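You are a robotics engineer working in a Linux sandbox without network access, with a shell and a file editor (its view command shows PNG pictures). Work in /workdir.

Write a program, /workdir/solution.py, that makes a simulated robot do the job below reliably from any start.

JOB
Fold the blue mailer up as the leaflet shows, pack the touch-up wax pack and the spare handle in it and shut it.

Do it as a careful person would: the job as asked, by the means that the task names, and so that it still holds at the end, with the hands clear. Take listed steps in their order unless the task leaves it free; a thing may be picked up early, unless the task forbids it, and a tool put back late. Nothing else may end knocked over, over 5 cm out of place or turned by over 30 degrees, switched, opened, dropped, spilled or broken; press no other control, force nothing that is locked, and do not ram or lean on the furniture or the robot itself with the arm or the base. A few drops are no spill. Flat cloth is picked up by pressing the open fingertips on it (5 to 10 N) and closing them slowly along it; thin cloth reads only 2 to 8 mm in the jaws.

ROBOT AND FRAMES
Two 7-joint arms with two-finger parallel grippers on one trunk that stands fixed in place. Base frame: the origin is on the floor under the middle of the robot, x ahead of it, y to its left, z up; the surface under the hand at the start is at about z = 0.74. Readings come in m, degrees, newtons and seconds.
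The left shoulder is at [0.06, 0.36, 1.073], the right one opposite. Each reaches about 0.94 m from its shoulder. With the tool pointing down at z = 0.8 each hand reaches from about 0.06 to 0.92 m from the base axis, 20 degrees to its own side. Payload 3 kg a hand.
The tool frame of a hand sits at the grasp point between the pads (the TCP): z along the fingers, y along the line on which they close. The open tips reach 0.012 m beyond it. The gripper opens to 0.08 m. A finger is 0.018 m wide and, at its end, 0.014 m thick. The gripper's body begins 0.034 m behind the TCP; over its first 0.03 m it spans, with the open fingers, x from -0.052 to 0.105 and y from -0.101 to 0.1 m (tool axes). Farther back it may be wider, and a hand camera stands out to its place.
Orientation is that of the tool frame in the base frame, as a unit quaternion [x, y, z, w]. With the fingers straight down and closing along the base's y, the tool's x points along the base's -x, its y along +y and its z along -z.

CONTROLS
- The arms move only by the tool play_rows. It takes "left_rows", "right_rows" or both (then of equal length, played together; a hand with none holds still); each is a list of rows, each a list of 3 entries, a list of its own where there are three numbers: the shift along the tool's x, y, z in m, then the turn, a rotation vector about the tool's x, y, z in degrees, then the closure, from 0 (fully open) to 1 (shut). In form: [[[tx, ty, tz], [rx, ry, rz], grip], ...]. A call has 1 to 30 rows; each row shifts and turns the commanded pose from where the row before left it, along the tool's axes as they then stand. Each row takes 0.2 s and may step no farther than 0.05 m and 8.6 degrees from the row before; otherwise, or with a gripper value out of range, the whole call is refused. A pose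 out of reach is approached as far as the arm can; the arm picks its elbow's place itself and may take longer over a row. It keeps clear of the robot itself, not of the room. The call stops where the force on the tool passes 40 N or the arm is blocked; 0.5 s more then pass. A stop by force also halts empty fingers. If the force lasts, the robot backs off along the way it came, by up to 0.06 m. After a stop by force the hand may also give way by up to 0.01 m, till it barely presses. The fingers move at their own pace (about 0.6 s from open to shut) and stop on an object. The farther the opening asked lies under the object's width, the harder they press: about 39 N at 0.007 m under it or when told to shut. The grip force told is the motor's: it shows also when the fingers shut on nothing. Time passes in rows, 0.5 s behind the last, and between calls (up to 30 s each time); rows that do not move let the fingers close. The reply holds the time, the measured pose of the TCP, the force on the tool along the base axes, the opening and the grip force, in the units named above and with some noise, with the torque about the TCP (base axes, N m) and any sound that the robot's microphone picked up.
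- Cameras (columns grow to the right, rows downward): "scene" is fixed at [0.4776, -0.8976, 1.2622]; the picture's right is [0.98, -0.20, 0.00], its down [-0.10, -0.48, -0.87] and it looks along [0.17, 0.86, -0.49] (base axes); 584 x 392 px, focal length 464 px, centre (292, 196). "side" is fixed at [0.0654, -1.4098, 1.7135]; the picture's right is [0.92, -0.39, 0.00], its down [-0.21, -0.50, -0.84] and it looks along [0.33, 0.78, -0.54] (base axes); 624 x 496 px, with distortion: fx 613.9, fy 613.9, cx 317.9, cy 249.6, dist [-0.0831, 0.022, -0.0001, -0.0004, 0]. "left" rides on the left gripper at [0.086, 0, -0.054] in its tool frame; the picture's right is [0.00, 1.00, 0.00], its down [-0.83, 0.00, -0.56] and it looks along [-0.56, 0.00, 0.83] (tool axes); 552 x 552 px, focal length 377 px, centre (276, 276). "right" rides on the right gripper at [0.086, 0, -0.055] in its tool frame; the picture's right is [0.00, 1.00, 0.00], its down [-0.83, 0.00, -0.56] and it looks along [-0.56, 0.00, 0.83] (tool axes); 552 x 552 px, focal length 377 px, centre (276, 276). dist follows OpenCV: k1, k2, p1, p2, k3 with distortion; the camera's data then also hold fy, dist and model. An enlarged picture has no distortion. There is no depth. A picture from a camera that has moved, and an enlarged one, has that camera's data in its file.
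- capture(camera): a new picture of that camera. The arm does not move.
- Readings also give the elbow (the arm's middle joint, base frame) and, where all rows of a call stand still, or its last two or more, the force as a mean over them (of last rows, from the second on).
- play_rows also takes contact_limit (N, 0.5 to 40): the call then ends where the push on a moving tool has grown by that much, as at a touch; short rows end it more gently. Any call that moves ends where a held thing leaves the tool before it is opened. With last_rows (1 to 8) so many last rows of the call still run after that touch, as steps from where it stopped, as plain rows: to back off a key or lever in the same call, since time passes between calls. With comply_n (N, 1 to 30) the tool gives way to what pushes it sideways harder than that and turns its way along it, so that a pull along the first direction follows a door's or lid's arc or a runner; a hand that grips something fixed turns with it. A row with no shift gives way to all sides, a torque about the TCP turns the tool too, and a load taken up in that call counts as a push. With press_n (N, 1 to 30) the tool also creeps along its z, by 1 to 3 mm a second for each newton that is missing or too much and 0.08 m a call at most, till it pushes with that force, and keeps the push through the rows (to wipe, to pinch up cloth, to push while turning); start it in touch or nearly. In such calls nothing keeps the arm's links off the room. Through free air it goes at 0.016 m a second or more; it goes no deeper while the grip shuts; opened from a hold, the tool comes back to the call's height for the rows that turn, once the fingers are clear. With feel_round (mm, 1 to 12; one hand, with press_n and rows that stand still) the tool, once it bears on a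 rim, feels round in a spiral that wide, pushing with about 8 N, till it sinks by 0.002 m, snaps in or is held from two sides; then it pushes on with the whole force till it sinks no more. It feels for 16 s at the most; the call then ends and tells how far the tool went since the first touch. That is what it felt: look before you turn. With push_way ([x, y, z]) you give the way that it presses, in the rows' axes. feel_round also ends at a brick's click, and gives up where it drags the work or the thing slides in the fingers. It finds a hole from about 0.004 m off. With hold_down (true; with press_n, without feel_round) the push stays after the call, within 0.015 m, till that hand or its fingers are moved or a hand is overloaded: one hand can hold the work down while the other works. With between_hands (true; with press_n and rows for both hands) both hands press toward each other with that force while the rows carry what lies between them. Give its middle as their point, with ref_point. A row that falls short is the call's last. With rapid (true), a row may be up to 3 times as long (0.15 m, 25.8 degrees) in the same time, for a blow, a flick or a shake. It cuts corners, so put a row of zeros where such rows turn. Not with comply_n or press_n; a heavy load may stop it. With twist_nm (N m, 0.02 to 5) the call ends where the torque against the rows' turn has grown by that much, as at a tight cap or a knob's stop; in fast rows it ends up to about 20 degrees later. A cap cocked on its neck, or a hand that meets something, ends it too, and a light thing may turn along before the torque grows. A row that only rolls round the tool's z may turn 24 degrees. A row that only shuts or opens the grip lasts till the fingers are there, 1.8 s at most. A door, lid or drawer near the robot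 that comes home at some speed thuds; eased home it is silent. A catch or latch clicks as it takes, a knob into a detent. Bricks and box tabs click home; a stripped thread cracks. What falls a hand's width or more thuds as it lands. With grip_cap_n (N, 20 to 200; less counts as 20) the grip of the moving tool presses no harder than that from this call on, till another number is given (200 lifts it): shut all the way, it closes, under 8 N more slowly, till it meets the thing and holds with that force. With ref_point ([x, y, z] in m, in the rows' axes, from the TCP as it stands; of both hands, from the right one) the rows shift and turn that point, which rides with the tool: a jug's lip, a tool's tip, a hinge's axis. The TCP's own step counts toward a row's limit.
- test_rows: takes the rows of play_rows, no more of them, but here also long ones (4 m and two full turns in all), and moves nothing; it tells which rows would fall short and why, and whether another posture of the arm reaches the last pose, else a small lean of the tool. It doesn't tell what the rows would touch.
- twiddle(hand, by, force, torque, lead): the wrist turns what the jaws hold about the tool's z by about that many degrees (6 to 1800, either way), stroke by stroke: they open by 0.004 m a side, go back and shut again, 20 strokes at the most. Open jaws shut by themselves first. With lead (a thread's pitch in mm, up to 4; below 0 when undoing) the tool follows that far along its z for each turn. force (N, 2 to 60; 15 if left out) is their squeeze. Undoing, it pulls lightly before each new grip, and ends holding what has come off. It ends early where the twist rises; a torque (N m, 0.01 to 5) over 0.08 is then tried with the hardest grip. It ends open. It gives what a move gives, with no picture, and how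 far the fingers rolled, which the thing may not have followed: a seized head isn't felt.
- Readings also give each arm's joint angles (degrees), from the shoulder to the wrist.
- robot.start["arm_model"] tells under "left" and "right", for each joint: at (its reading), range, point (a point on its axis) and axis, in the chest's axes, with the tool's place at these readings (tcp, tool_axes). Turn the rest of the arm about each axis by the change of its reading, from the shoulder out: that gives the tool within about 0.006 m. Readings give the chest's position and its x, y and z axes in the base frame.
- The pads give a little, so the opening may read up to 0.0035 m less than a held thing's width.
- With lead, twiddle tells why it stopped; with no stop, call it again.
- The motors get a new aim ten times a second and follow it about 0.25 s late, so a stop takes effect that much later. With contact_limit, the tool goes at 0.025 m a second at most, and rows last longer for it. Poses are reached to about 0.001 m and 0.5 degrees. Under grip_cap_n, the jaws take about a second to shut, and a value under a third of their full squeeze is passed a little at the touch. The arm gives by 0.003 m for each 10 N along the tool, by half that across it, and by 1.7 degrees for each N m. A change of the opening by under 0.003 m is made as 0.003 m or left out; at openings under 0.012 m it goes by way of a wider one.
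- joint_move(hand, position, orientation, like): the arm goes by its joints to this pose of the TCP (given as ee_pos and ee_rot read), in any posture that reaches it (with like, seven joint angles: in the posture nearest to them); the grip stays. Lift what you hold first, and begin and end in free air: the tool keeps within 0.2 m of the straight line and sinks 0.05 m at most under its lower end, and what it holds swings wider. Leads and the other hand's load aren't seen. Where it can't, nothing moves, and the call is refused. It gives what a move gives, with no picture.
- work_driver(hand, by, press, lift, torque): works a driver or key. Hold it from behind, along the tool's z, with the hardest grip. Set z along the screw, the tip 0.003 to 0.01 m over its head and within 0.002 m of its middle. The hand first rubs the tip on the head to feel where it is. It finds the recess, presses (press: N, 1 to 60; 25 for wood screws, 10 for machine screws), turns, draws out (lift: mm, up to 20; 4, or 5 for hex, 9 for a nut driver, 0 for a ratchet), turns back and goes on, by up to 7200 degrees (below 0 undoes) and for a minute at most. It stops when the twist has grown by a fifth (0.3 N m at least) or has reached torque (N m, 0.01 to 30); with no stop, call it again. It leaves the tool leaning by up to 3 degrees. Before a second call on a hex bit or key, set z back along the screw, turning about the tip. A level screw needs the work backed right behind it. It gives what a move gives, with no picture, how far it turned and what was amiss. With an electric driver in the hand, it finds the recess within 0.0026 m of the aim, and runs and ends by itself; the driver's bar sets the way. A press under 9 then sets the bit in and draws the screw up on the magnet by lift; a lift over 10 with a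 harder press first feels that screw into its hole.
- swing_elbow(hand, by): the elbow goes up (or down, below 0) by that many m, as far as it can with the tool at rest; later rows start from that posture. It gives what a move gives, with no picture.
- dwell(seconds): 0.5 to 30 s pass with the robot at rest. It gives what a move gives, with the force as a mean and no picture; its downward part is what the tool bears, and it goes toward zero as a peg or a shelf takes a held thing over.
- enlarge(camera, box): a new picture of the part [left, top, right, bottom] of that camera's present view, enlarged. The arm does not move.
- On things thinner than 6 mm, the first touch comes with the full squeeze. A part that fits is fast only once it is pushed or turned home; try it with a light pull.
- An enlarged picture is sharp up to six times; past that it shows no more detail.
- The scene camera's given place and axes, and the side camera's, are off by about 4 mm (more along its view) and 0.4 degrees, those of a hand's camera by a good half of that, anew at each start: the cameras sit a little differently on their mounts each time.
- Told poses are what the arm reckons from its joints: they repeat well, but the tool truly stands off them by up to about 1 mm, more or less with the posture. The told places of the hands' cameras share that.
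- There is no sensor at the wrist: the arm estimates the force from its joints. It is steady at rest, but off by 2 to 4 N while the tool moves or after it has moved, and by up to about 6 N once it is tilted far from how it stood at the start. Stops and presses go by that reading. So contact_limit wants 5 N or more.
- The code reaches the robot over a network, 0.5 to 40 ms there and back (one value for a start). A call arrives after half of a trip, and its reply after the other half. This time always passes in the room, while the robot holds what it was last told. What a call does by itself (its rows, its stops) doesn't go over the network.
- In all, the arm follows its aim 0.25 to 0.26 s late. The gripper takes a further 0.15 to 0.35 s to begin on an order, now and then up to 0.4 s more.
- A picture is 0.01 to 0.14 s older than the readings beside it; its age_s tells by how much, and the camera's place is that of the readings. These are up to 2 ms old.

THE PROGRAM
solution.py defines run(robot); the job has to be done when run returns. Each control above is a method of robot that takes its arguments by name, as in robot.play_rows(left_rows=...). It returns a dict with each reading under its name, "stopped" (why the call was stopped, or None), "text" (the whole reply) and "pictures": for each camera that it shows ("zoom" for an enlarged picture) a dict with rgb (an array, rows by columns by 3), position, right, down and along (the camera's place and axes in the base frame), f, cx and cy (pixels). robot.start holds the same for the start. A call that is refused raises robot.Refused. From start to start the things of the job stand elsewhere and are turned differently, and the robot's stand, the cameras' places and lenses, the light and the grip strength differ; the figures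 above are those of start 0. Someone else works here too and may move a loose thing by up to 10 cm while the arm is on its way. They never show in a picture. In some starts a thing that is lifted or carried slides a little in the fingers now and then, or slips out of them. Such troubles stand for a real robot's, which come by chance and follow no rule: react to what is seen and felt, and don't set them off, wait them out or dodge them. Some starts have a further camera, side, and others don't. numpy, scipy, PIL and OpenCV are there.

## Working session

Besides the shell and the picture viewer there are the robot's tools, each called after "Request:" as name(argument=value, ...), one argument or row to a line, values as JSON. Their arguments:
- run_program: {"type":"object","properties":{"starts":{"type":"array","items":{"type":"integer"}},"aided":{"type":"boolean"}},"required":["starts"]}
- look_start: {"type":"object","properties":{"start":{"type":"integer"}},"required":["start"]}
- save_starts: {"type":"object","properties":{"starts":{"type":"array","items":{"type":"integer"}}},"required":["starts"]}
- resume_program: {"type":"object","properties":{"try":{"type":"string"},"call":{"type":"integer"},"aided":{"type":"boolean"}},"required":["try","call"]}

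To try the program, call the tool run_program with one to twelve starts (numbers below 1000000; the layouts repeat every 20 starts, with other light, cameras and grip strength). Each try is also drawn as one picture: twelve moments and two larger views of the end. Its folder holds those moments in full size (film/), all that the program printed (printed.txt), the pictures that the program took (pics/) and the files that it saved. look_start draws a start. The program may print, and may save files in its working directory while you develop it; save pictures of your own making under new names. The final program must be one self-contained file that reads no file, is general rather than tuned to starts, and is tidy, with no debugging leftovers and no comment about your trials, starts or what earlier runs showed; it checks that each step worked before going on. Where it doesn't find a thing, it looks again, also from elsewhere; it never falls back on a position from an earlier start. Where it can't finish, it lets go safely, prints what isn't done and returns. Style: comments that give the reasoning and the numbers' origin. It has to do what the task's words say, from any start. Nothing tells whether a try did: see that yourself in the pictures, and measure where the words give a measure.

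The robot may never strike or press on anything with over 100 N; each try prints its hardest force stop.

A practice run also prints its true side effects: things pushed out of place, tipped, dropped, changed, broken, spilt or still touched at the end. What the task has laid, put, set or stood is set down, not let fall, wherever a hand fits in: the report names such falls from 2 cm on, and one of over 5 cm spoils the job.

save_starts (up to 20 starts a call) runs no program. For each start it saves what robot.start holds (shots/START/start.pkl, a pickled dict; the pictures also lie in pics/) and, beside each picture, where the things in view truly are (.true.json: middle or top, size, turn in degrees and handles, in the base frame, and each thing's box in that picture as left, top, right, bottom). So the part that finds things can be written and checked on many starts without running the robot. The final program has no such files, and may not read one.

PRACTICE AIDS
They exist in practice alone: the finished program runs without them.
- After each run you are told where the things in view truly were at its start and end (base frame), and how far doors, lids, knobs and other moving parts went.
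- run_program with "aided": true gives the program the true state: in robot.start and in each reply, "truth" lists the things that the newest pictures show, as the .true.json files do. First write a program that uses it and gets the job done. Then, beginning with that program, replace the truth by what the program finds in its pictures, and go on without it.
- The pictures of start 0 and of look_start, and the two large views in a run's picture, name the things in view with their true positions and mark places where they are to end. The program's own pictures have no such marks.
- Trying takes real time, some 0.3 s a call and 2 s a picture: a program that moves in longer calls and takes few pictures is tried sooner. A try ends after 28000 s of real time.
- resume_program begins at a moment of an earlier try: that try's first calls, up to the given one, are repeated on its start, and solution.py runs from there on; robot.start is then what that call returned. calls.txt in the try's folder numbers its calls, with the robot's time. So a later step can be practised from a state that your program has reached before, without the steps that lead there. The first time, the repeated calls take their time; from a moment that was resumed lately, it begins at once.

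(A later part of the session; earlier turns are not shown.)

```bash
cd /workdir && cat src/1_base.py src/2_arms.py src/3_model.py
```

```text
"""Fold the blue mailer up, pack the wax pack and the spare handle in it and shut it.

Lengths are in mm, angles in degrees and forces in N; metres appear only in the calls to the robot.

Three facts about the card shape the whole plan:
- A flat panel can't be picked off the table, so a finger gets under it where it overhangs the table's near edge,
  or where the other hand has lifted the box.
- A crease springs back to about 0.6 of the angle it was taken to, so every fold is overbent and held a moment.
- The box weighs far less than it takes to bend a crease, so one hand always holds it while the other folds.
Before each step the hand cameras measure the box against a model of its panels; after it they check the result.
"""
from collections import namedtuple
from contextlib import suppress

import cv2
import numpy as np
from scipy.optimize import minimize
from scipy.spatial.distance import cdist
from scipy.spatial.transform import Rotation

# ---------------------------------------------------------------------------------------------------- geometry

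TABLE = 740.0                                   # height of the work surface
SIDE = {'left': 1, 'right': -1}                 # sign of y on each arm's side of the robot
OTHER = {'left': 'right', 'right': 'left'}
TIP = (0, 0, 12)                                # middle of the fingertips in the tool frame; a tip is 18 x 14

Pose = namedtuple('Pose', 'p R g')              # TCP, tool axes, jaw opening (None keeps it)


class Trouble(Exception):
    """A step did not go as planned."""


def vec(*a):
    return np.array(a, float)


def sin(a):
    return np.sin(np.radians(a))


def cos(a):
    return np.cos(np.radians(a))


def bearing(d):
    return np.degrees(np.arctan2(d[1], d[0]))


def wrap(a):
    return (a + 180) % 360 - 180


def rx(a):
    return np.array([[1, 0, 0], [0, cos(a), -sin(a)], [0, sin(a), cos(a)]])


def ry(a):
    return np.array([[cos(a), 0, sin(a)], [0, 1, 0], [-sin(a), 0, cos(a)]])


def rz(a):
    return np.array([[cos(a), -sin(a), 0], [sin(a), cos(a), 0], [0, 0, 1]])


def steps(first, last, size):
    """Evenly spaced values from first to last, at most size apart."""
    return np.linspace(first, last, int(np.ceil(abs(last - first) / size)) + 1)


def hand(az, lean=0, to=0):
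    """Tool axes with the fingers down and the camera on the side az, the wrist then leaning toward the bearing to."""
    return rz(to) @ ry(lean) @ rz(az + 180 - to) @ np.diag([-1.0, 1, -1])


def attitude(h, R):
    """Tool axes as (az, lean toward x, lean toward y). The last joint's stops lie where the camera points across the
    robot, so az is unwrapped there: a straight line between two attitudes then never runs into them."""
    lean, to = np.degrees(np.arccos(np.clip(-R[2, 2], -1, 1))), bearing(-R[:, 2])
    az = SIDE[h] * bearing(rz(to) @ ry(-lean) @ rz(-to) @ R[:, 0])
    return vec(SIDE[h] * ((az + 75) % 360 - 75), lean * cos(to), lean * sin(to))


def shoulder(h):
    return vec(60, 360 * SIDE[h])


def reach(h, p):
    """Level distance from the shoulder. An upright hand at table height gets to about 790."""
    return np.hypot(*(p[:2] - shoulder(h)))


def nearer_hand(p):
    return 'left' if p[1] > 0 else 'right'


class Frame:
    """A place and a turn on the table."""

    def __init__(self, x, y, yaw):
        self.c, self.yaw, self.R = vec(x, y, TABLE), wrap(yaw), rz(yaw)

    def out(self, points):
        return self.c + np.asarray(points, float) @ self.R.T

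    def pose(self, at, R, g=None, point=TIP):
        """The pose that puts a point of the tool at `at` with the axes R, both given in this frame."""
        R = self.R @ R
        return Pose(self.out(at) - R @ vec(*point), R, g)

    def toward(self, goal, part):
        return Frame(*(self.c + (goal.c - self.c) * part)[:2], self.yaw + wrap(goal.yaw - self.yaw) * part)

    def gap(self, other, lever=100):
        """How far apart two frames are, a turn counted by what it does at the end of the lever."""
        return np.linalg.norm(other.c - self.c) + lever * abs(np.radians(wrap(other.yaw - self.yaw)))


# ---------------------------------------------------------------------------------------------------- the arms

class Arms:
    """Plays lists of absolute poses as the robot's relative rows."""

    def __init__(self, robot):
        self.robot, self.reading = robot, robot.start
        self.aim = {h: self.measured(h) for h in SIDE}
        self.clicks = 0                 # counts the clicks that are heard
        self.carrying = None            # the hand that has one of the two items in its jaws

    def note(self, reply):
        self.reading = {**self.reading, **reply}
        self.clicks += sum(line.count('click') for line in reply['text'].split('\n') if line.startswith('heard'))
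        return reply

    def measured(self, h):
        r = self.reading
        return Pose(1000 * vec(*r[h + '_ee_pos']), Rotation.from_quat(r[h + '_ee_rot']).as_matrix(), self.width(h))

    def width(self, h):
        return float(np.clip(1000 * self.reading[h + '_width'], 0, 80))

    def lift(self, h):
        """The upward force on the tool."""
        return self.reading[h + '_wrist_force'][2]

    def error(self, h, pose):
        """How far the tool is from a pose, in mm and degrees."""
        now = self.measured(h)
        return np.linalg.norm(now.p - pose.p), np.degrees(Rotation.from_matrix(now.R.T @ pose.R).magnitude())

    def resync(self, h):
        self.aim[h] = self.measured(h)._replace(g=self.aim[h].g)

    def rows(self, h, path):
        rows = []
        for pose in path:
            last = self.aim[h]
            turn = np.degrees(Rotation.from_matrix(last.R.T @ pose.R).as_rotvec())
            rows.append([(last.R.T @ (pose.p - last.p) / 1000).tolist(), turn.tolist(), float(1 - pose.g / 80)])
            self.aim[h] = pose
        return rows

    def play(self, paths, **options):
        """One pose a row; the hands' paths are equally long. Raises Trouble where a hand is stopped or falls short."""
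        for i in range(0, len(next(iter(paths.values()))), 30):
            part, before = {h: path[i:i + 30] for h, path in paths.items()}, self.reading
            reply = self.note(self.robot.play_rows(**{h + '_rows': self.rows(h, part[h]) for h in part}, **options))
            if reply['stopped']:
                for h in part:
                    self.resync(h)
                if 'left the tool' not in reply['stopped'] or self.carrying in part:
                    raise Trouble(reply['stopped'])
                # Card that moves between the jaws is told as a loss too; that is no reason to give up the fold.
                for h in part:
                    k = i + int(np.argmin([sum(self.error(h, pose)) for pose in part[h]]))
                    self.move(h, *paths[h][k:], step=3, **options)
                return
            for h in part:
                distance, angle = self.error(h, self.aim[h])
                load = max(np.linalg.norm(reading[h + '_wrist_force']) for reading in (before, reply))
                if distance > 12 + 0.4 * load or angle > 6:
                    self.resync(h)
                    raise Trouble(f'the {h} hand fell short of its aim')

    def line(self, h, poses, step, turn, count=None):
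        path, last = [], self.aim[h]
        for pose in poses:
            g = last.g if pose.g is None else float(np.clip(pose.g, 0, 80))
            a, b = attitude(h, last.R), attitude(h, pose.R)
            swing = abs(b[0] - a[0]) + np.hypot(*(b - a)[1:])
            n = count or max(1, int(np.ceil(max(np.linalg.norm(pose.p - last.p) / step, swing / turn) - 1e-6)))
            for part in np.arange(1, n + 1) / n:
                az, *lean = a + (b - a) * part
                path.append(Pose(last.p + (pose.p - last.p) * part, hand(az, np.hypot(*lean), bearing(lean)), g))
            last = path[-1]
        return path

    def move(self, h, *poses, step=40, turn=8, **options):
        """Through the poses in straight lines, at most step mm and turn degrees in a row of 0.2 s."""
        self.play({h: self.line(h, poses, step, turn)}, **options)

    def move_together(self, poses, step=40, **options):
        count = max(len(self.line(h, [pose], step, 8)) for h, pose in poses.items())
        self.play({h: self.line(h, [pose], step, 8, count) for h, pose in poses.items()}, **options)

    def feel(self, h, *poses):
        """A slow move that should meet nothing. 10 N is well over the force reading's drift of 2 to 4 N."""
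        self.move(h, *poses, step=5, contact_limit=10)

    def settle(self, h):
        """In free air the tool stands on the robot's own aim, so whatever the sum of the rows has drifted is taken out."""
        aim = self.aim[h]
        distance, angle = self.error(h, aim)
        if distance > 1 or angle > 0.7:
            self.resync(h)
            self.move(h, aim)

    def approach(self, h, *poses):
        self.move(h, *poses)
        self.settle(h)

    def bear(self, h, force):
        """Go on down till the upward force reads that much. The arm gives 1 mm for 2 to 3 N."""
        for _ in range(14):
            if self.lift(h) > force:
                return
            self.move(h, self.aim[h]._replace(p=self.aim[h].p - vec(0, 0, 1.5)))
        raise Trouble('nothing was felt under the hand')

    def press(self, h, pose_at, force):
        """Touch down and press with that force; pose_at(z) is the pose z above first touch."""
        idle = self.lift(h)
        self.feel(h, pose_at(2))
        self.move(h, pose_at(-2.5), step=3)
        self.bear(h, idle + force - 2)

    def grip(self, h, g, **options):
        self.move(h, self.aim[h]._replace(g=g), **options)

    def nip(self, h, width, **options):
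        """Shut the jaws on a thing of that width, and tell whether it is there. They stop just short of it first:
        pads that hit thin card at full pace bite in and don't let go of it. A smaller step than 3 mm isn't made."""
        self.grip(h, width + 4.3)
        self.grip(h, width + 0.7)
        self.grip(h, 0, **options)
        return abs(self.width(h) - width) < 1.6 + width / 15

    def raised(self, h, height):
        """The hand's aim, taken up till the TCP is at least that high over the table."""
        p, R, g = self.aim[h]
        return Pose(vec(p[0], p[1], max(p[2], TABLE + height)), R, g)

    def wait(self, seconds):
        self.note(self.robot.dwell(seconds=seconds))

    def lift_elbow(self, h):
        """A long turn of the hand leaves the elbow hanging inward, where it bars the other arm's way."""
        if self.reading[h + '_joint angles'][2] < -25:
            self.note(self.robot.swing_elbow(hand=h, by=0.2))

    def unwind(self, h):
        """The elbow drifts aside from move to move; put it back over the line to the hand. Free air only."""
        if abs(self.reading[h + '_joint angles'][2] - 10) < 8:
            return
        p, R, _ = self.aim[h]
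        inward = -SIDE[h] * bearing(p[:2] - shoulder(h))
        like = [inward - 10, 8, 10, 120, 0, 50, SIDE[h] * attitude(h, R)[0] + inward - 181]
        try:
            self.note(self.robot.joint_move(hand=h, position=(p / 1000).tolist(), like=[float(q) for q in like],
                                            orientation=Rotation.from_matrix(R).as_quat().tolist()))
        except self.robot.Refused:
            return
        self.resync(h)


# ---------------------------------------------------------------------------------------------------- the mailer
# The mailer's frame lies under the middle of its base, y toward the lid and x along the front wall. The outlines are
# those of the flat blank, measured in top views. The card is 3 thick and creases about its mid-plane.

Panel = namedtuple('Panel', 'parent crease axis outline')


def mirrored(half):
    return half + [(-x, y) for x, y in half[::-1]]


def arc(x, y, radius, first, last):
    return [(x + radius * cos(a), y + radius * sin(a)) for a in steps(first, last, 23)]


def die_cut():
    """The panels by name, parents first; those that come in pairs are named (name, sign of x)."""
    panels = {
        'base': Panel(None, None, None, mirrored([(93.2, -54), (93.2, 54)])),
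        'front': Panel('base', (0, -54), (-1, 0), mirrored(arc(0, -114.5, 10.5, 90, 0) + [(90, -114.5), (90, -54)])),
        'back': Panel('base', (0, 54), (1, 0), mirrored([(90, 54), (90, 115)])),
        'lid': Panel('back', (0, 115), (1, 0), mirrored([(82, 115), (82, 219.5)])),
        'tuck': Panel('lid', (0, 219.5), (1, 0), mirrored([(77.3, 219.5)] + arc(55.3, 251.8, 22, 0, 90))),
    }
    wing_curve = [(82 + e, 117.5 + 0.016 * e * e) for e in (0, 13, 26, 39, 51.6)]
    for s in (1, -1):
        for name, parent, outline in (
                ('front ear', 'front', [(90, -112), (115, -111), (139.4, -97), (139.4, -61), (135, -57), (90, -57)]),
                ('back ear', 'back', [(90, 57), (135, 57), (139.4, 61), (139.4, 97), (115, 111), (90, 112)]),
                ('wing', 'lid', wing_curve + [(133.6, 194), (82, 212)]),
                ('outer', 'base', [(93.2, -55.3), (154.4, -55.3), (154.4, 55.3), (93.2, 55.3)]),
                ('top', ('outer', s), [(154.4, -50.5), (161.1, -50.5), (161.1, 50.5), (154.4, 50.5)]),
                ('inner', ('top', s), [(161.1, -50.5), (219.3, -48), (219.3, 48), (161.1, 50.5)])):
            panels[name, s] = Panel(parent, (s * outline[0][0], 0), (0, -s), [(s * x, y) for x, y in outline[::s]])
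    return panels


PANELS = die_cut()
NAMES = list(PANELS)


def folded(angles):
    """For each panel the (R, t) that takes a point of the flat blank's mid-plane to its place in the mailer's frame.
    The base's own angle is how far it is tipped up about its back crease."""
    tip = rx(-angles.get('base', 0))
    places = {'base': (tip, vec(0, 54, 1.5) - tip @ vec(0, 54, 0))}
    for name in NAMES[1:]:
        parent, crease, axis, _ = PANELS[name]
        R, t = places[parent]
        turn = (rx if axis[0] else ry)(sum(axis) * angles.get(name, 0))
        places[name] = R @ turn, t + R @ (vec(*crease, 0) - turn @ vec(*crease, 0))
    return places


class Blank:
    """Tables over the flat blank: which panel lies where, and points along every panel's outline."""

    def __init__(self):
        self.labels = np.full((1200, 1200), -1, np.int16)           # two cells to the mm, the origin in the middle
        rows = []
        for i, name in enumerate(NAMES):
            corners = np.array(PANELS[name].outline)
            cv2.fillPoly(self.labels, [np.round((corners * 2 + 600) * 16).astype(np.int32)], i, shift=4)
            for a, b in zip(corners, np.roll(corners, -1, 0)):      # the outlines run anticlockwise
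                length = np.hypot(*(b - a))
                n = int(round(length / 5))
                rows += [(i, *(a + (b - a) * (k + 0.5) / n), 0, (b - a)[1] / length, (a - b)[0] / length, 0)
                         for k in range(n)]
        rows = np.array(rows)
        self.panel, self.point, self.outward = rows[:, 0].astype(int), rows[:, 1:4], rows[:, 4:]
        self.cut = self.label(self.point + self.outward) < 0        # a cut edge, not a crease

    def label(self, points):
        cells = np.clip(np.round(points[:, :2] * 2 + 600), 0, 1199).astype(int)
        return self.labels[cells[:, 1], cells[:, 0]]

    def covered(self, places, eye, points, in_front):
        """Which of the rays from eye through the points meet a panel (in_front: 3 mm or more before the point)."""
        hit = np.zeros(len(points), bool)
        limit = 1 - 3 / np.linalg.norm(points - eye, axis=1) if in_front else np.inf
        for i, name in enumerate(NAMES):
            R, t = places[name]
            start, rays = (eye - t) @ R, (points - eye) @ R
            part = -start[2] / np.where(rays[:, 2] == 0, 1e-9, rays[:, 2])
            hit |= (part > 0) & (part < limit) & (self.label(start + part[:, None] * rays) == i)
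        return hit


BLANK = Blank()


class Mailer:
    """Where the mailer is and how far each crease is folded."""

    def __init__(self, frame, angles):
        self.frame, self.angles = frame, dict(angles)

    def bent(self, angles):
        return Mailer(self.frame, {**self.angles, **angles})

    def points(self, which, flat):
        """Points given on the flat blank, with the numbers of their panels, in the base frame."""
        places = folded(self.angles)
        R, t = (np.array([places[name][k] for name in NAMES])[which] for k in (0, 1))
        return self.frame.out(np.einsum('nij,nj->ni', R, flat) + t)
```

```bash
cd /workdir && cat src/4_vision.py src/5_table.py
```

```text
# ---------------------------------------------------------------------------------------------------- pictures

def block(x, y, z):
    return np.array([(a, b, c) for a in x for b in y for c in z], float)


def arm_blocks(reading, h):
    """Convex lumps (base frame) that cover an arm from the fingertips to the elbow, a few mm larger than it."""
    p, R = 1000 * vec(*reading[h + '_ee_pos']), Rotation.from_quat(reading[h + '_ee_rot']).as_matrix()
    g = 500 * reading[h + '_width']
    finger = np.vstack([block((-12, 12), (g - 2, g + 17), (15,)), block((-12, 12), (g - 2, g + 29), (-18, -36))])
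    lumps = [finger, finger * (1, -1, 1), block((-32, 32), (-106, 106), (-31, -108)),
             block((-56, -28), (-21, 21), (-40, -86)), block((-65, 65), (-92, 65), (-105, -290)),
             np.vstack([block((72, 112), (-17, 17), (-44, -86)), block((25,), (-9, 9), (-82, -102))])]
    ends = vec(0, 0, -240) @ R.T + p, 1000 * vec(*reading[h + '_elbow'])
    return [lump @ R.T + p for lump in lumps] + [np.vstack([block(*[(-75, 75)] * 3) + end for end in ends])]


class View:
    """A picture of a hand's camera. error is how far the camera sits off its told place: mm and mrad in its own axes."""

    def __init__(self, h, reading, error):
        picture = reading['pictures'][h]
        self.hand, self.f = h, picture['f']
        self.centre = vec(picture['cx'], picture['cy']) - 0.5       # in array indices
        self.told = 1000 * vec(*picture['position']), np.array([picture[k] for k in ('right', 'down', 'along')])
        self.set_error(error)
        self.rgb = cv2.GaussianBlur(picture['rgb'].astype(np.float32), (0, 0), 0.8)
        red, blue = self.rgb[..., 0], self.rgb[..., 2]
        self.contrast = blue - red
        # Under any of the casts the card reads 0.2 or more, and wood, floor and robot 0.05 or less.
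        ratio = self.contrast / (blue + red + 12)
        self.blue = (ratio > 0.125).astype(np.float32)
        # A cut edge between two blue faces is only 2 or 3 pixels wide, and blur leaves no more of it than a dip.
        self.dipless = self.blue * (ratio > 0.72 * cv2.morphologyEx(ratio, cv2.MORPH_CLOSE, np.ones((7, 7), np.uint8)))
        self.open = np.zeros(red.shape, np.uint8)                   # 1 where the robot doesn't hide the scene
        self.open[4:-4, 4:-4] = 1
        for lump in arm_blocks(reading, h)[:2] + arm_blocks(reading, OTHER[h]):
            lump = (lump - self.eye) @ self.axes.T
            if lump[:, 2].max() > 20:
                pixels = self.f * lump[:, :2] / np.maximum(lump[:, 2:], 20) + self.centre
                cv2.fillConvexPoly(self.open, cv2.convexHull(pixels.astype(np.int32)), 0)

    def set_error(self, error):
        eye, axes = self.told
        self.eye, self.axes = eye + error[:3] @ axes, Rotation.from_rotvec(error[3:] / 1000).as_matrix() @ axes

    def project(self, points):
        d = (points - self.eye) @ self.axes.T
        return self.f * d[..., :2] / np.maximum(d[..., 2:], 1) + self.centre

    def ray(self, pixels):
        d = (pixels - self.centre) / self.f
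        return d @ self.axes[:2] + self.axes[2]

    def on_level(self, pixels, z):
        d = self.ray(pixels)
        return self.eye + d * (z - self.eye[2]) / np.minimum(d[..., 2:], -1e-3)

    def shows(self, pixels):
        return sample(self.open, pixels, cv2.INTER_NEAREST) > 0


def sample(image, pixels, how=cv2.INTER_LINEAR):
    """The image's values at a list or a table of pixels; 0 outside it."""
    if pixels.size == 0:
        return np.zeros(pixels.shape[:-1] + image.shape[2:], image.dtype)
    table = pixels.reshape(len(pixels), -1, 2).astype(np.float32)
    return cv2.remap(image, table, None, how).reshape(pixels.shape[:-1] + image.shape[2:])


# ---------------------------------------------------------------------------------------------------- fitting the mailer

Edges = namedtuple('Edges', 'panel flat pixel normal outline')


def visible_edges(mailer, view):
    """The outline points at which this view should show blue ending: against the background (outline is true),
    or against the brown cut edge of the card itself. normal is the picture's direction away from the blue."""
    places = folded(mailer.angles)
    eye = (view.eye - mailer.frame.c) @ mailer.frame.R
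    seen_from = np.array([(eye - places[name][1]) @ places[name][0] for name in NAMES])[BLANK.panel]
    face = np.sign(seen_from[:, 2:]) * vec(0, 0, 1.5)
    flat, along = BLANK.point + face, np.cross(vec(0, 0, 1), BLANK.outward)
    here, ahead, inside, behind = np.split(mailer.points(
        np.tile(BLANK.panel, 4), np.vstack([flat, flat + along, flat - 2 * BLANK.outward, flat - 2 * face])), 4)
    pixel = view.project(here)
    normal = (view.project(ahead) - pixel) @ np.array([[0, 1], [-1, 0]])
    normal /= np.linalg.norm(normal, axis=1, keepdims=True) + 1e-9
    normal *= np.sign(((pixel - view.project(inside)) * normal).sum(1, keepdims=True))
    brown = BLANK.cut & (((view.project(behind) - pixel) * normal).sum(1) > 2)
    hidden = BLANK.covered(places, eye, (inside - mailer.frame.c) @ mailer.frame.R, True)
    outline = ~BLANK.covered(places, eye, eye + view.ray(pixel + 4 * normal) @ mailer.frame.R, False)
    use = ~hidden & (outline | brown) & view.shows(pixel)
    return Edges(BLANK.panel[use], flat[use], pixel[use], normal[use], outline[use])


def edge_offsets(view, edges, span):
    """How many pixels along its normal each point lies from the nearest end of blue; nan if none is within span."""
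    ticks = np.arange(-span - 3, span + 4)
    pixels = edges.pixel[:, None] + ticks[:, None] * edges.normal[:, None]
    blue = np.where(edges.outline[:, None], sample(view.blue, pixels), sample(view.dipless, pixels)) > 0.5
    contrast = sample(view.contrast, pixels)
    ends = blue[:, 2:-3] & ~blue[:, 3:-2] & view.shows(pixels)[:, 5:]
    k = np.where(ends, abs(ticks[2:-3] + 0.5), np.inf).argmin(1)
    # To a fraction of a pixel: blur mixes the two colours linearly, so the blue shares across the edge add up to its place.
    across = np.take_along_axis(contrast, k[:, None] + np.arange(6), 1)
    low = across[:, 3:].min(1, keepdims=True)
    share = np.clip((across[:, 1:5] - low) / np.maximum(across[:, :1] - low, 1), 0, 1)
    return np.where(ends.any(1), ticks[k] + 0.5 + np.minimum.accumulate(share, 1).sum(1), np.nan)


def matches(mailer, views, tolerance=2.0):
    """For all visible edge points: whether they are outline, how well (0 to 1) the pictures bear them out, and their
    weight. Points that crowd together in a picture, as on a panel seen edge-on, share one vote."""
    parts = []
    for view in views:
        edges = visible_edges(mailer, view)
        offsets = np.nan_to_num(edge_offsets(view, edges, int(2.5 * tolerance)), nan=99)
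        crowd = np.exp(-0.5 * (cdist(edges.pixel, edges.pixel) / 2.5) ** 2).sum(1)
        parts.append((edges.outline, np.exp(-0.5 * (offsets / tolerance) ** 2), 1 / crowd))
    return [np.concatenate(column) for column in zip(*parts)]


def agreement(mailer, views):
    """The share of the model's outline that the pictures show."""
    outline, match, weight = matches(mailer, views)
    return (match * weight)[outline].sum() / max(weight[outline].sum(), 25)


def refine(mailer, views, spread, errors=None, spans=(20, 12, 8, 5, 4, 3, 3)):
    """Robust Gauss-Newton on the edge points for the frame and for the creases in spread (name: how far it may be off).
    With errors (hand: camera error) the cameras are calibrated along; the mounts are good to some 2.3 mm and 4 mrad."""
    creases, hands = list(spread), list(errors or ())
    first = np.concatenate([mailer.frame.c[:2], [mailer.frame.yaw], [mailer.angles.get(n, 0) for n in creases]]
                           + [np.zeros(6) for _ in hands])
    sigma = np.concatenate([[40, 40, 15], [spread[n] for n in creases]] + [[2.3, 2.3, 4.5, 4, 4, 4] for _ in hands])
    x, cameras = first.copy(), 3 + len(creases)

    def apply(x):
        for view in views if hands else ():
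            view.set_error(x[cameras + 6 * hands.index(view.hand):][:6])
        return Mailer(Frame(*x[:3]), {**mailer.angles, **dict(zip(creases, x[3:]))})

    for span in spans:
        edges = [visible_edges(apply(x), view) for view in views]
        offsets = np.concatenate([edge_offsets(view, e, span) for view, e in zip(views, edges)])

        def moved(x):
            model = apply(x)
            return np.concatenate([((view.project(model.points(e.panel, e.flat)) - e.pixel) * e.normal).sum(1)
                                   for view, e in zip(views, edges)])

        J = np.array([moved(x + 0.1 * unit) / 0.1 for unit in np.eye(len(x))]).T
        # Neighbouring points err together, so each counts as if it were good to 2 pixels only.
        weight = np.nan_to_num(0.25 / (1 + (3 * offsets / span) ** 2) ** 2)
        x += np.linalg.solve(J.T @ (weight[:, None] * J) + np.diag(sigma ** -2.0),
                             J.T @ (weight * np.nan_to_num(offsets)) + (first - x) / sigma ** 2)
    for i, h in enumerate(hands):
        errors[h] = x[cameras + 6 * i:][:6]
    return apply(x)


def best_angle(mailer, views, name, angles, expected):
    """Try one crease at each of the angles: an edge point that is borne out counts for it, one that is not against it.
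    Where the pictures say little, as of a hidden panel, the expected angle wins."""
    def score(angle):
        _, match, weight = matches(mailer.bent({name: angle}), views, 2.5)
        return (match - 0.35) @ weight - abs(angle - expected) / 45

    return mailer.bent({name: max(angles, key=score)})


def best_place(mailer, views, shifts, turns):
    """Coarse search over shifts in x and y and over turns: blue must lie just inside the outline and not just outside."""
    grid = np.array([(x, y, 0) for x in shifts for y in shifts])
    scores = np.zeros((len(turns), len(grid)))
    margin = max(4, 0.7 * (shifts[1] - shifts[0]))
    for view in views:
        image = cv2.GaussianBlur((2 * view.blue - 1) * view.open, (0, 0), 2)
        for i, turn in enumerate(turns):
            model = Mailer(Frame(*mailer.frame.c[:2], mailer.frame.yaw + turn), mailer.angles)
            edges = Edges(*(column[::2] for column in visible_edges(model, view)))
            edges = Edges(*(column[edges.outline] for column in edges))
            points = model.points(edges.panel, edges.flat)
            out = edges.normal @ view.axes[:2] * margin
            for sign in (1, -1):
                scores[i] += sign * sample(image, view.project(grid[:, None] + points - sign * out)).sum(1)
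    i, k = np.unravel_index(scores.argmax(), scores.shape)
    return Mailer(Frame(*(mailer.frame.c + grid[k])[:2], mailer.frame.yaw + turns[i]), mailer.angles)


# ---------------------------------------------------------------------------------------------------- table and items

CELL = 3.0                                                          # side of a cell of the maps of the table
MAP = np.stack(np.meshgrid(np.arange(330, 1050, CELL), np.arange(-750, 750, CELL), indexing='ij'), -1)


def cells(points):
    """(column, row) in the maps of points on the table."""
    return (np.asarray(points)[..., 1::-1] - MAP[0, 0, ::-1]) / CELL


def top_view(views, images, z):
    """The mean of one image for each view, laid on the level z over the table; nan where no view shows the cell."""
    points = np.dstack([MAP, np.full(MAP.shape[:2], TABLE + z)])
    shown = [view.shows(view.project(points)) for view in views]
    total = sum(sample(image, view.project(points)) * s for view, image, s in zip(views, images, shown))
    return np.where(sum(shown) > 0, total / np.maximum(sum(shown), 1), np.nan).astype(np.float32)


def warm(view):
    """1 on wood and the handle. They are a good deal redder than blue, unlike paper and card; the floor can be so too
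    under a warm cast, but it is only a third as bright."""
    red, blue = view.rgb[..., 0], view.rgb[..., 2]
    reddish = red - blue > 0.135 * (red + blue + 12)
    return (reddish & (red > 0.5 * np.percentile(red * reddish, 95))).astype(np.float32)


def tints(view):
    """How much redder (log of red over green), greyer (blue over red) and brighter each pixel is than the wood near it.
    The first two are the same in light and shadow, and the comparison takes out the camera's cast."""
    log = np.log(view.rgb + 8)
    ratios = np.dstack([log[..., 0] - log[..., 1], log[..., 2] - log[..., 0], log[..., 1]])
    near = np.median(ratios[warm(view) > 0], axis=0)
    for _ in range(2):              # over 201 pixels, twice the width of the wax pack from close by
        wood = warm(view) * view.open * (abs(ratios - near) < (0.07, 0.13, 1)).all(2)
        near = (cv2.blur(ratios * wood[..., None], (201, 201)) + 0.02 * near) / (cv2.blur(wood, (201, 201))[..., None] + 0.02)
    return np.moveaxis(ratios - near, 2, 0)


def find_blank(views):
    """The flat blank: the largest blue patch on the table gives a first place, the search over all turns the rest."""
    blue = (top_view(views, [view.blue for view in views], 3) > 0.5).astype(np.uint8)
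    count, _, stats, middles = cv2.connectedComponentsWithStats(blue)
    if count < 2:
        raise Trouble('no blue card is in view')
    column, row = middles[1 + stats[1:, cv2.CC_STAT_AREA].argmax()]
    guess = Mailer(Frame(*MAP[int(row), int(column)], 0), {})
    return refine(best_place(guess, views, steps(-105, 105, 15), steps(0, 354, 6)), views, {})


def find_table(views):
    """x of the table's near edge, which runs across the robot's front, and the map of the bare or card-covered top."""
    wood = top_view(views, [warm(view) for view in views], 0)
    # Across the edge the floor turns into wood in every column at once; the legs and the card spoil only some columns.
    band = wood[:, abs(MAP[0, :, 1]) < 450]
    rise = np.nan_to_num(band[4:] - band[:-4]).mean(1)
    rows = np.flatnonzero(MAP[2:-2, 0, 0] < 700)
    k = rows[rise[rows].argmax()]
    if rise[k] < 0.25:
        raise Trouble("the table's edge is not in view")
    near = slice(max(k - 4, 0), k + 5)
    edge = np.average(MAP[2:-2, 0, 0][near], weights=np.maximum(rise[near], 0) ** 2)
    card = top_view(views, [view.blue for view in views], 3)
    return edge, (wood + card > 0.6) & (MAP[..., 0] > edge)


def strap(line, thickness):
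    """A bent strip as four-cornered pieces."""
    line = np.array(line, float)
    along = np.diff(line, axis=0)
    side = along[:, ::-1] * (-1, 1) / np.linalg.norm(along, axis=1, keepdims=True) * thickness / 2
    return [np.array([a - s, b - s, b + s, a + s]) for a, b, s in zip(line, line[1:], side)]


def laid(pieces, height):
    """Solids, each as its four lower and then its four upper corners."""
    return np.array([[(x, y, z) for z in (0, height) for x, y in piece] for piece in pieces])


WAX, HANDLE = 'wax pack', 'handle'
BOW = strap(mirrored([(62.5, 14.3), (41.5, 14.3), (34, 1), (25, -6.7), (13, -12.2), (4, -14.2)]), 4.5)

# The ways in which an item can lie, x along its length: as it is found, and as it may land after a slip.
# The jaws close on `width` at y = grip. A fit counts from `overlap` on, which for a thin thing is less.
# way is the fingertips' (y, z) in the box. The fingers' flare lets the wax pack down no farther back than 10, so the
# handle is let down in front of it and pushes it back; that leaves 20 mm free along the front wall for the tuck flap.
Lie = namedtuple('Lie', 'item solids grip width overlap way')
LIES = [Lie(WAX, laid(strap([(-45, 0), (45, 0)], 36), 18), 0, 36, 0.8, [(10, 28)]),
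        Lie(WAX, laid(strap([(-45, 0), (45, 0)], 18), 36), 0, 18, 0.8, [(12, 33)]),
        Lie(HANDLE, laid(BOW, 18), -14.2, 4.5, 0.62, [(-15, 25), (-8, 25), (2, 26.5)]),
        Lie(HANDLE, np.array([[(x, y, 16.5 - down) for x, down in piece for y in (-9, 9)] for piece in BOW]), 0, 18, 0.62,
            [(-24, 40), (-2, 40), (-2, 30)])]
Place = namedtuple('Place', 'lie frame')


def hang(lie):
    """How far the item hangs below the fingertips. They take its top 8 mm only, as they can't get far down the box."""
    return lie.solids[..., 2].max() - 8


def item_image(item, view, mailer):
    """From -1 to 1: how much each pixel has the item's colour. The wax pack is white and navy, the handle copper."""
    red, grey, bright = tints(view)
    image = np.clip((red - 0.075) / 0.05 if item == HANDLE else (grey - 0.15) / 0.08, -1, 1).astype(np.float32)
    if item == HANDLE:              # where its top mirrors the light, that is nearly white, with copper close by
        beside = cv2.dilate((cv2.blur(image, (3, 3)) > 0.5).astype(np.uint8), np.ones((21, 21), np.uint8)) > 0
        image[beside] = np.maximum(image, np.clip((bright - 0.25) / 0.08, -1, 1))[beside]
    card = np.zeros(image.shape, np.uint8)
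    for i, name in enumerate(NAMES):
        outline = np.pad(PANELS[name].outline, ((0, 0), (0, 1)))
        cv2.fillPoly(card, [view.project(mailer.points([i] * len(outline), outline)).astype(np.int32)], 1)
    # The card is greyer than wood as well, and so is the blur along its edge.
    image[cv2.dilate(card * (view.blue > 0), np.ones((7, 7), np.uint8)) > 0] = -0.3
    return image * view.open


def silhouette(solids, frame, view, corner, shape):
    """What this view would show of the solids, in a window of the picture that starts at corner."""
    image = np.zeros((2 * shape[0], 2 * shape[1]), np.uint8)
    for pixels in (view.project(frame.out(solids)) - corner) * 2 + 0.5:
        cv2.fillConvexPoly(image, cv2.convexHull(np.round(pixels * 8).astype(np.int32)), 255, shift=3)
    return cv2.resize(image, shape[::-1], interpolation=cv2.INTER_AREA) / 255


def fit_item(lie, guess, views, images):
    """Shift and turn the item till it covers its colour. Returns its frame and the overlap (0 to 1) of the two.
    Only its top has to show that colour: in the shade its sides take on the wood's."""
    windows = []
    for view, image in zip(views, images):
        pixels = view.project(guess.out(block((-85, 85), (-45, 45), (0, 36))))
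        (left, top), (right, bottom) = np.clip([pixels.min(0), pixels.max(0)], 0, image.shape[::-1]).astype(int)
        if view.shows(view.project(guess.out([(0, 0, 9)])))[0]:
            windows.append((view, vec(left, top), image[top:bottom, left:right]))
    if not windows:
        return guess, 0

    def drawn(x):
        return [(*(silhouette(solids, Frame(*x), view, corner, part.shape) for solids in (lie.solids, lie.solids[:, 4:])),
                 part) for view, corner, part in windows]

    def misfit(x):
        return -sum((np.where(part > 0, whole, 0.9 * top + 0.1 * whole) * part).sum() for whole, top, part in drawn(x))

    x = vec(*guess.c[:2], guess.yaw)
    x = minimize(misfit, x, method='Nelder-Mead',
                 options={'initial_simplex': x + np.vstack([np.zeros(3), 4 * np.eye(3)]), 'xatol': 0.2, 'fatol': 5}).x
    both = either = 0
    for whole, top, part in drawn(x):
        around = cv2.dilate(whole, np.ones((13, 13), np.uint8)) > 0.5
        both += ((whole > 0.5) & (part > 0)).sum()
        either += (((top > 0.5) & (part < 0)) | (around & (part > 0))).sum()
    return Frame(*x), both / max(either, 1)


def slide_footprint(lie, colour, area):
    """The frame in the part `area` of the map at which the item's footprint holds the most of its colour, and a ring
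    around that the least."""
    found = []
    for yaw in range(0, 360 if lie.grip else 180, 10):
        foot = np.zeros((61, 61), np.uint8)
        for corners in lie.solids @ rz(yaw)[1::-1].T / CELL + 30:
            cv2.fillConvexPoly(foot, cv2.convexHull(np.round(corners * 8).astype(np.int32)), 1, shift=3)
        ring = cv2.dilate(foot, np.ones((11, 11), np.uint8)) - cv2.dilate(foot, np.ones((5, 5), np.uint8))
        score = np.where(area, cv2.filter2D(colour, -1, foot / foot.sum() - ring / ring.sum()), -9)
        found.append((score.max(), yaw, MAP.reshape(-1, 2)[score.argmax()]))
    _, yaw, spot = max(found, key=lambda f: f[0])
    return Frame(*spot, yaw)


def find_item(item, views, mailer, area):
    """The item's Place in the part `area` of the map, or None."""
    images = [item_image(item, view, mailer) for view in views]
    best, margin = None, 0
    for lie in (lie for lie in LIES if lie.item == item):
        colour = np.nan_to_num(top_view(views, images, 0.6 * lie.solids[:, 4:, 2].mean()), nan=-0.5)
        frame, overlap = fit_item(lie, slide_footprint(lie, colour, area), views, images)
        if overlap - lie.overlap > margin:
            best, margin = Place(lie, frame), overlap - lie.overlap
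    return best


def in_box(item, view, M):
    """Whether a view from above shows the item in the open box, where nothing else is paler or redder than the card.
    The wax pack's white label is a patch of 62 x 36, the handle a strip of 140 x 4.5 at least and redder than wood."""
    cell = block(range(-80, 81), range(-48, 49), (21,)).reshape(161, 97, 3)
    red, _, blue = np.moveaxis(sample(view.rgb, view.project(M.out(cell))), 2, 0)
    wood = np.median(view.rgb[warm(view) > 0], axis=0)
    pale = red > np.maximum(0.7 * blue, 0.15 * wood[0])
    copper = pale & (red * wood[2] > 0.9 * blue * wood[0])
    if item == HANDLE:
        return copper.sum() > 120
    return (cv2.blur((pale & ~copper).astype(np.float32), (13, 13)) > 0.75).sum() > 200
```

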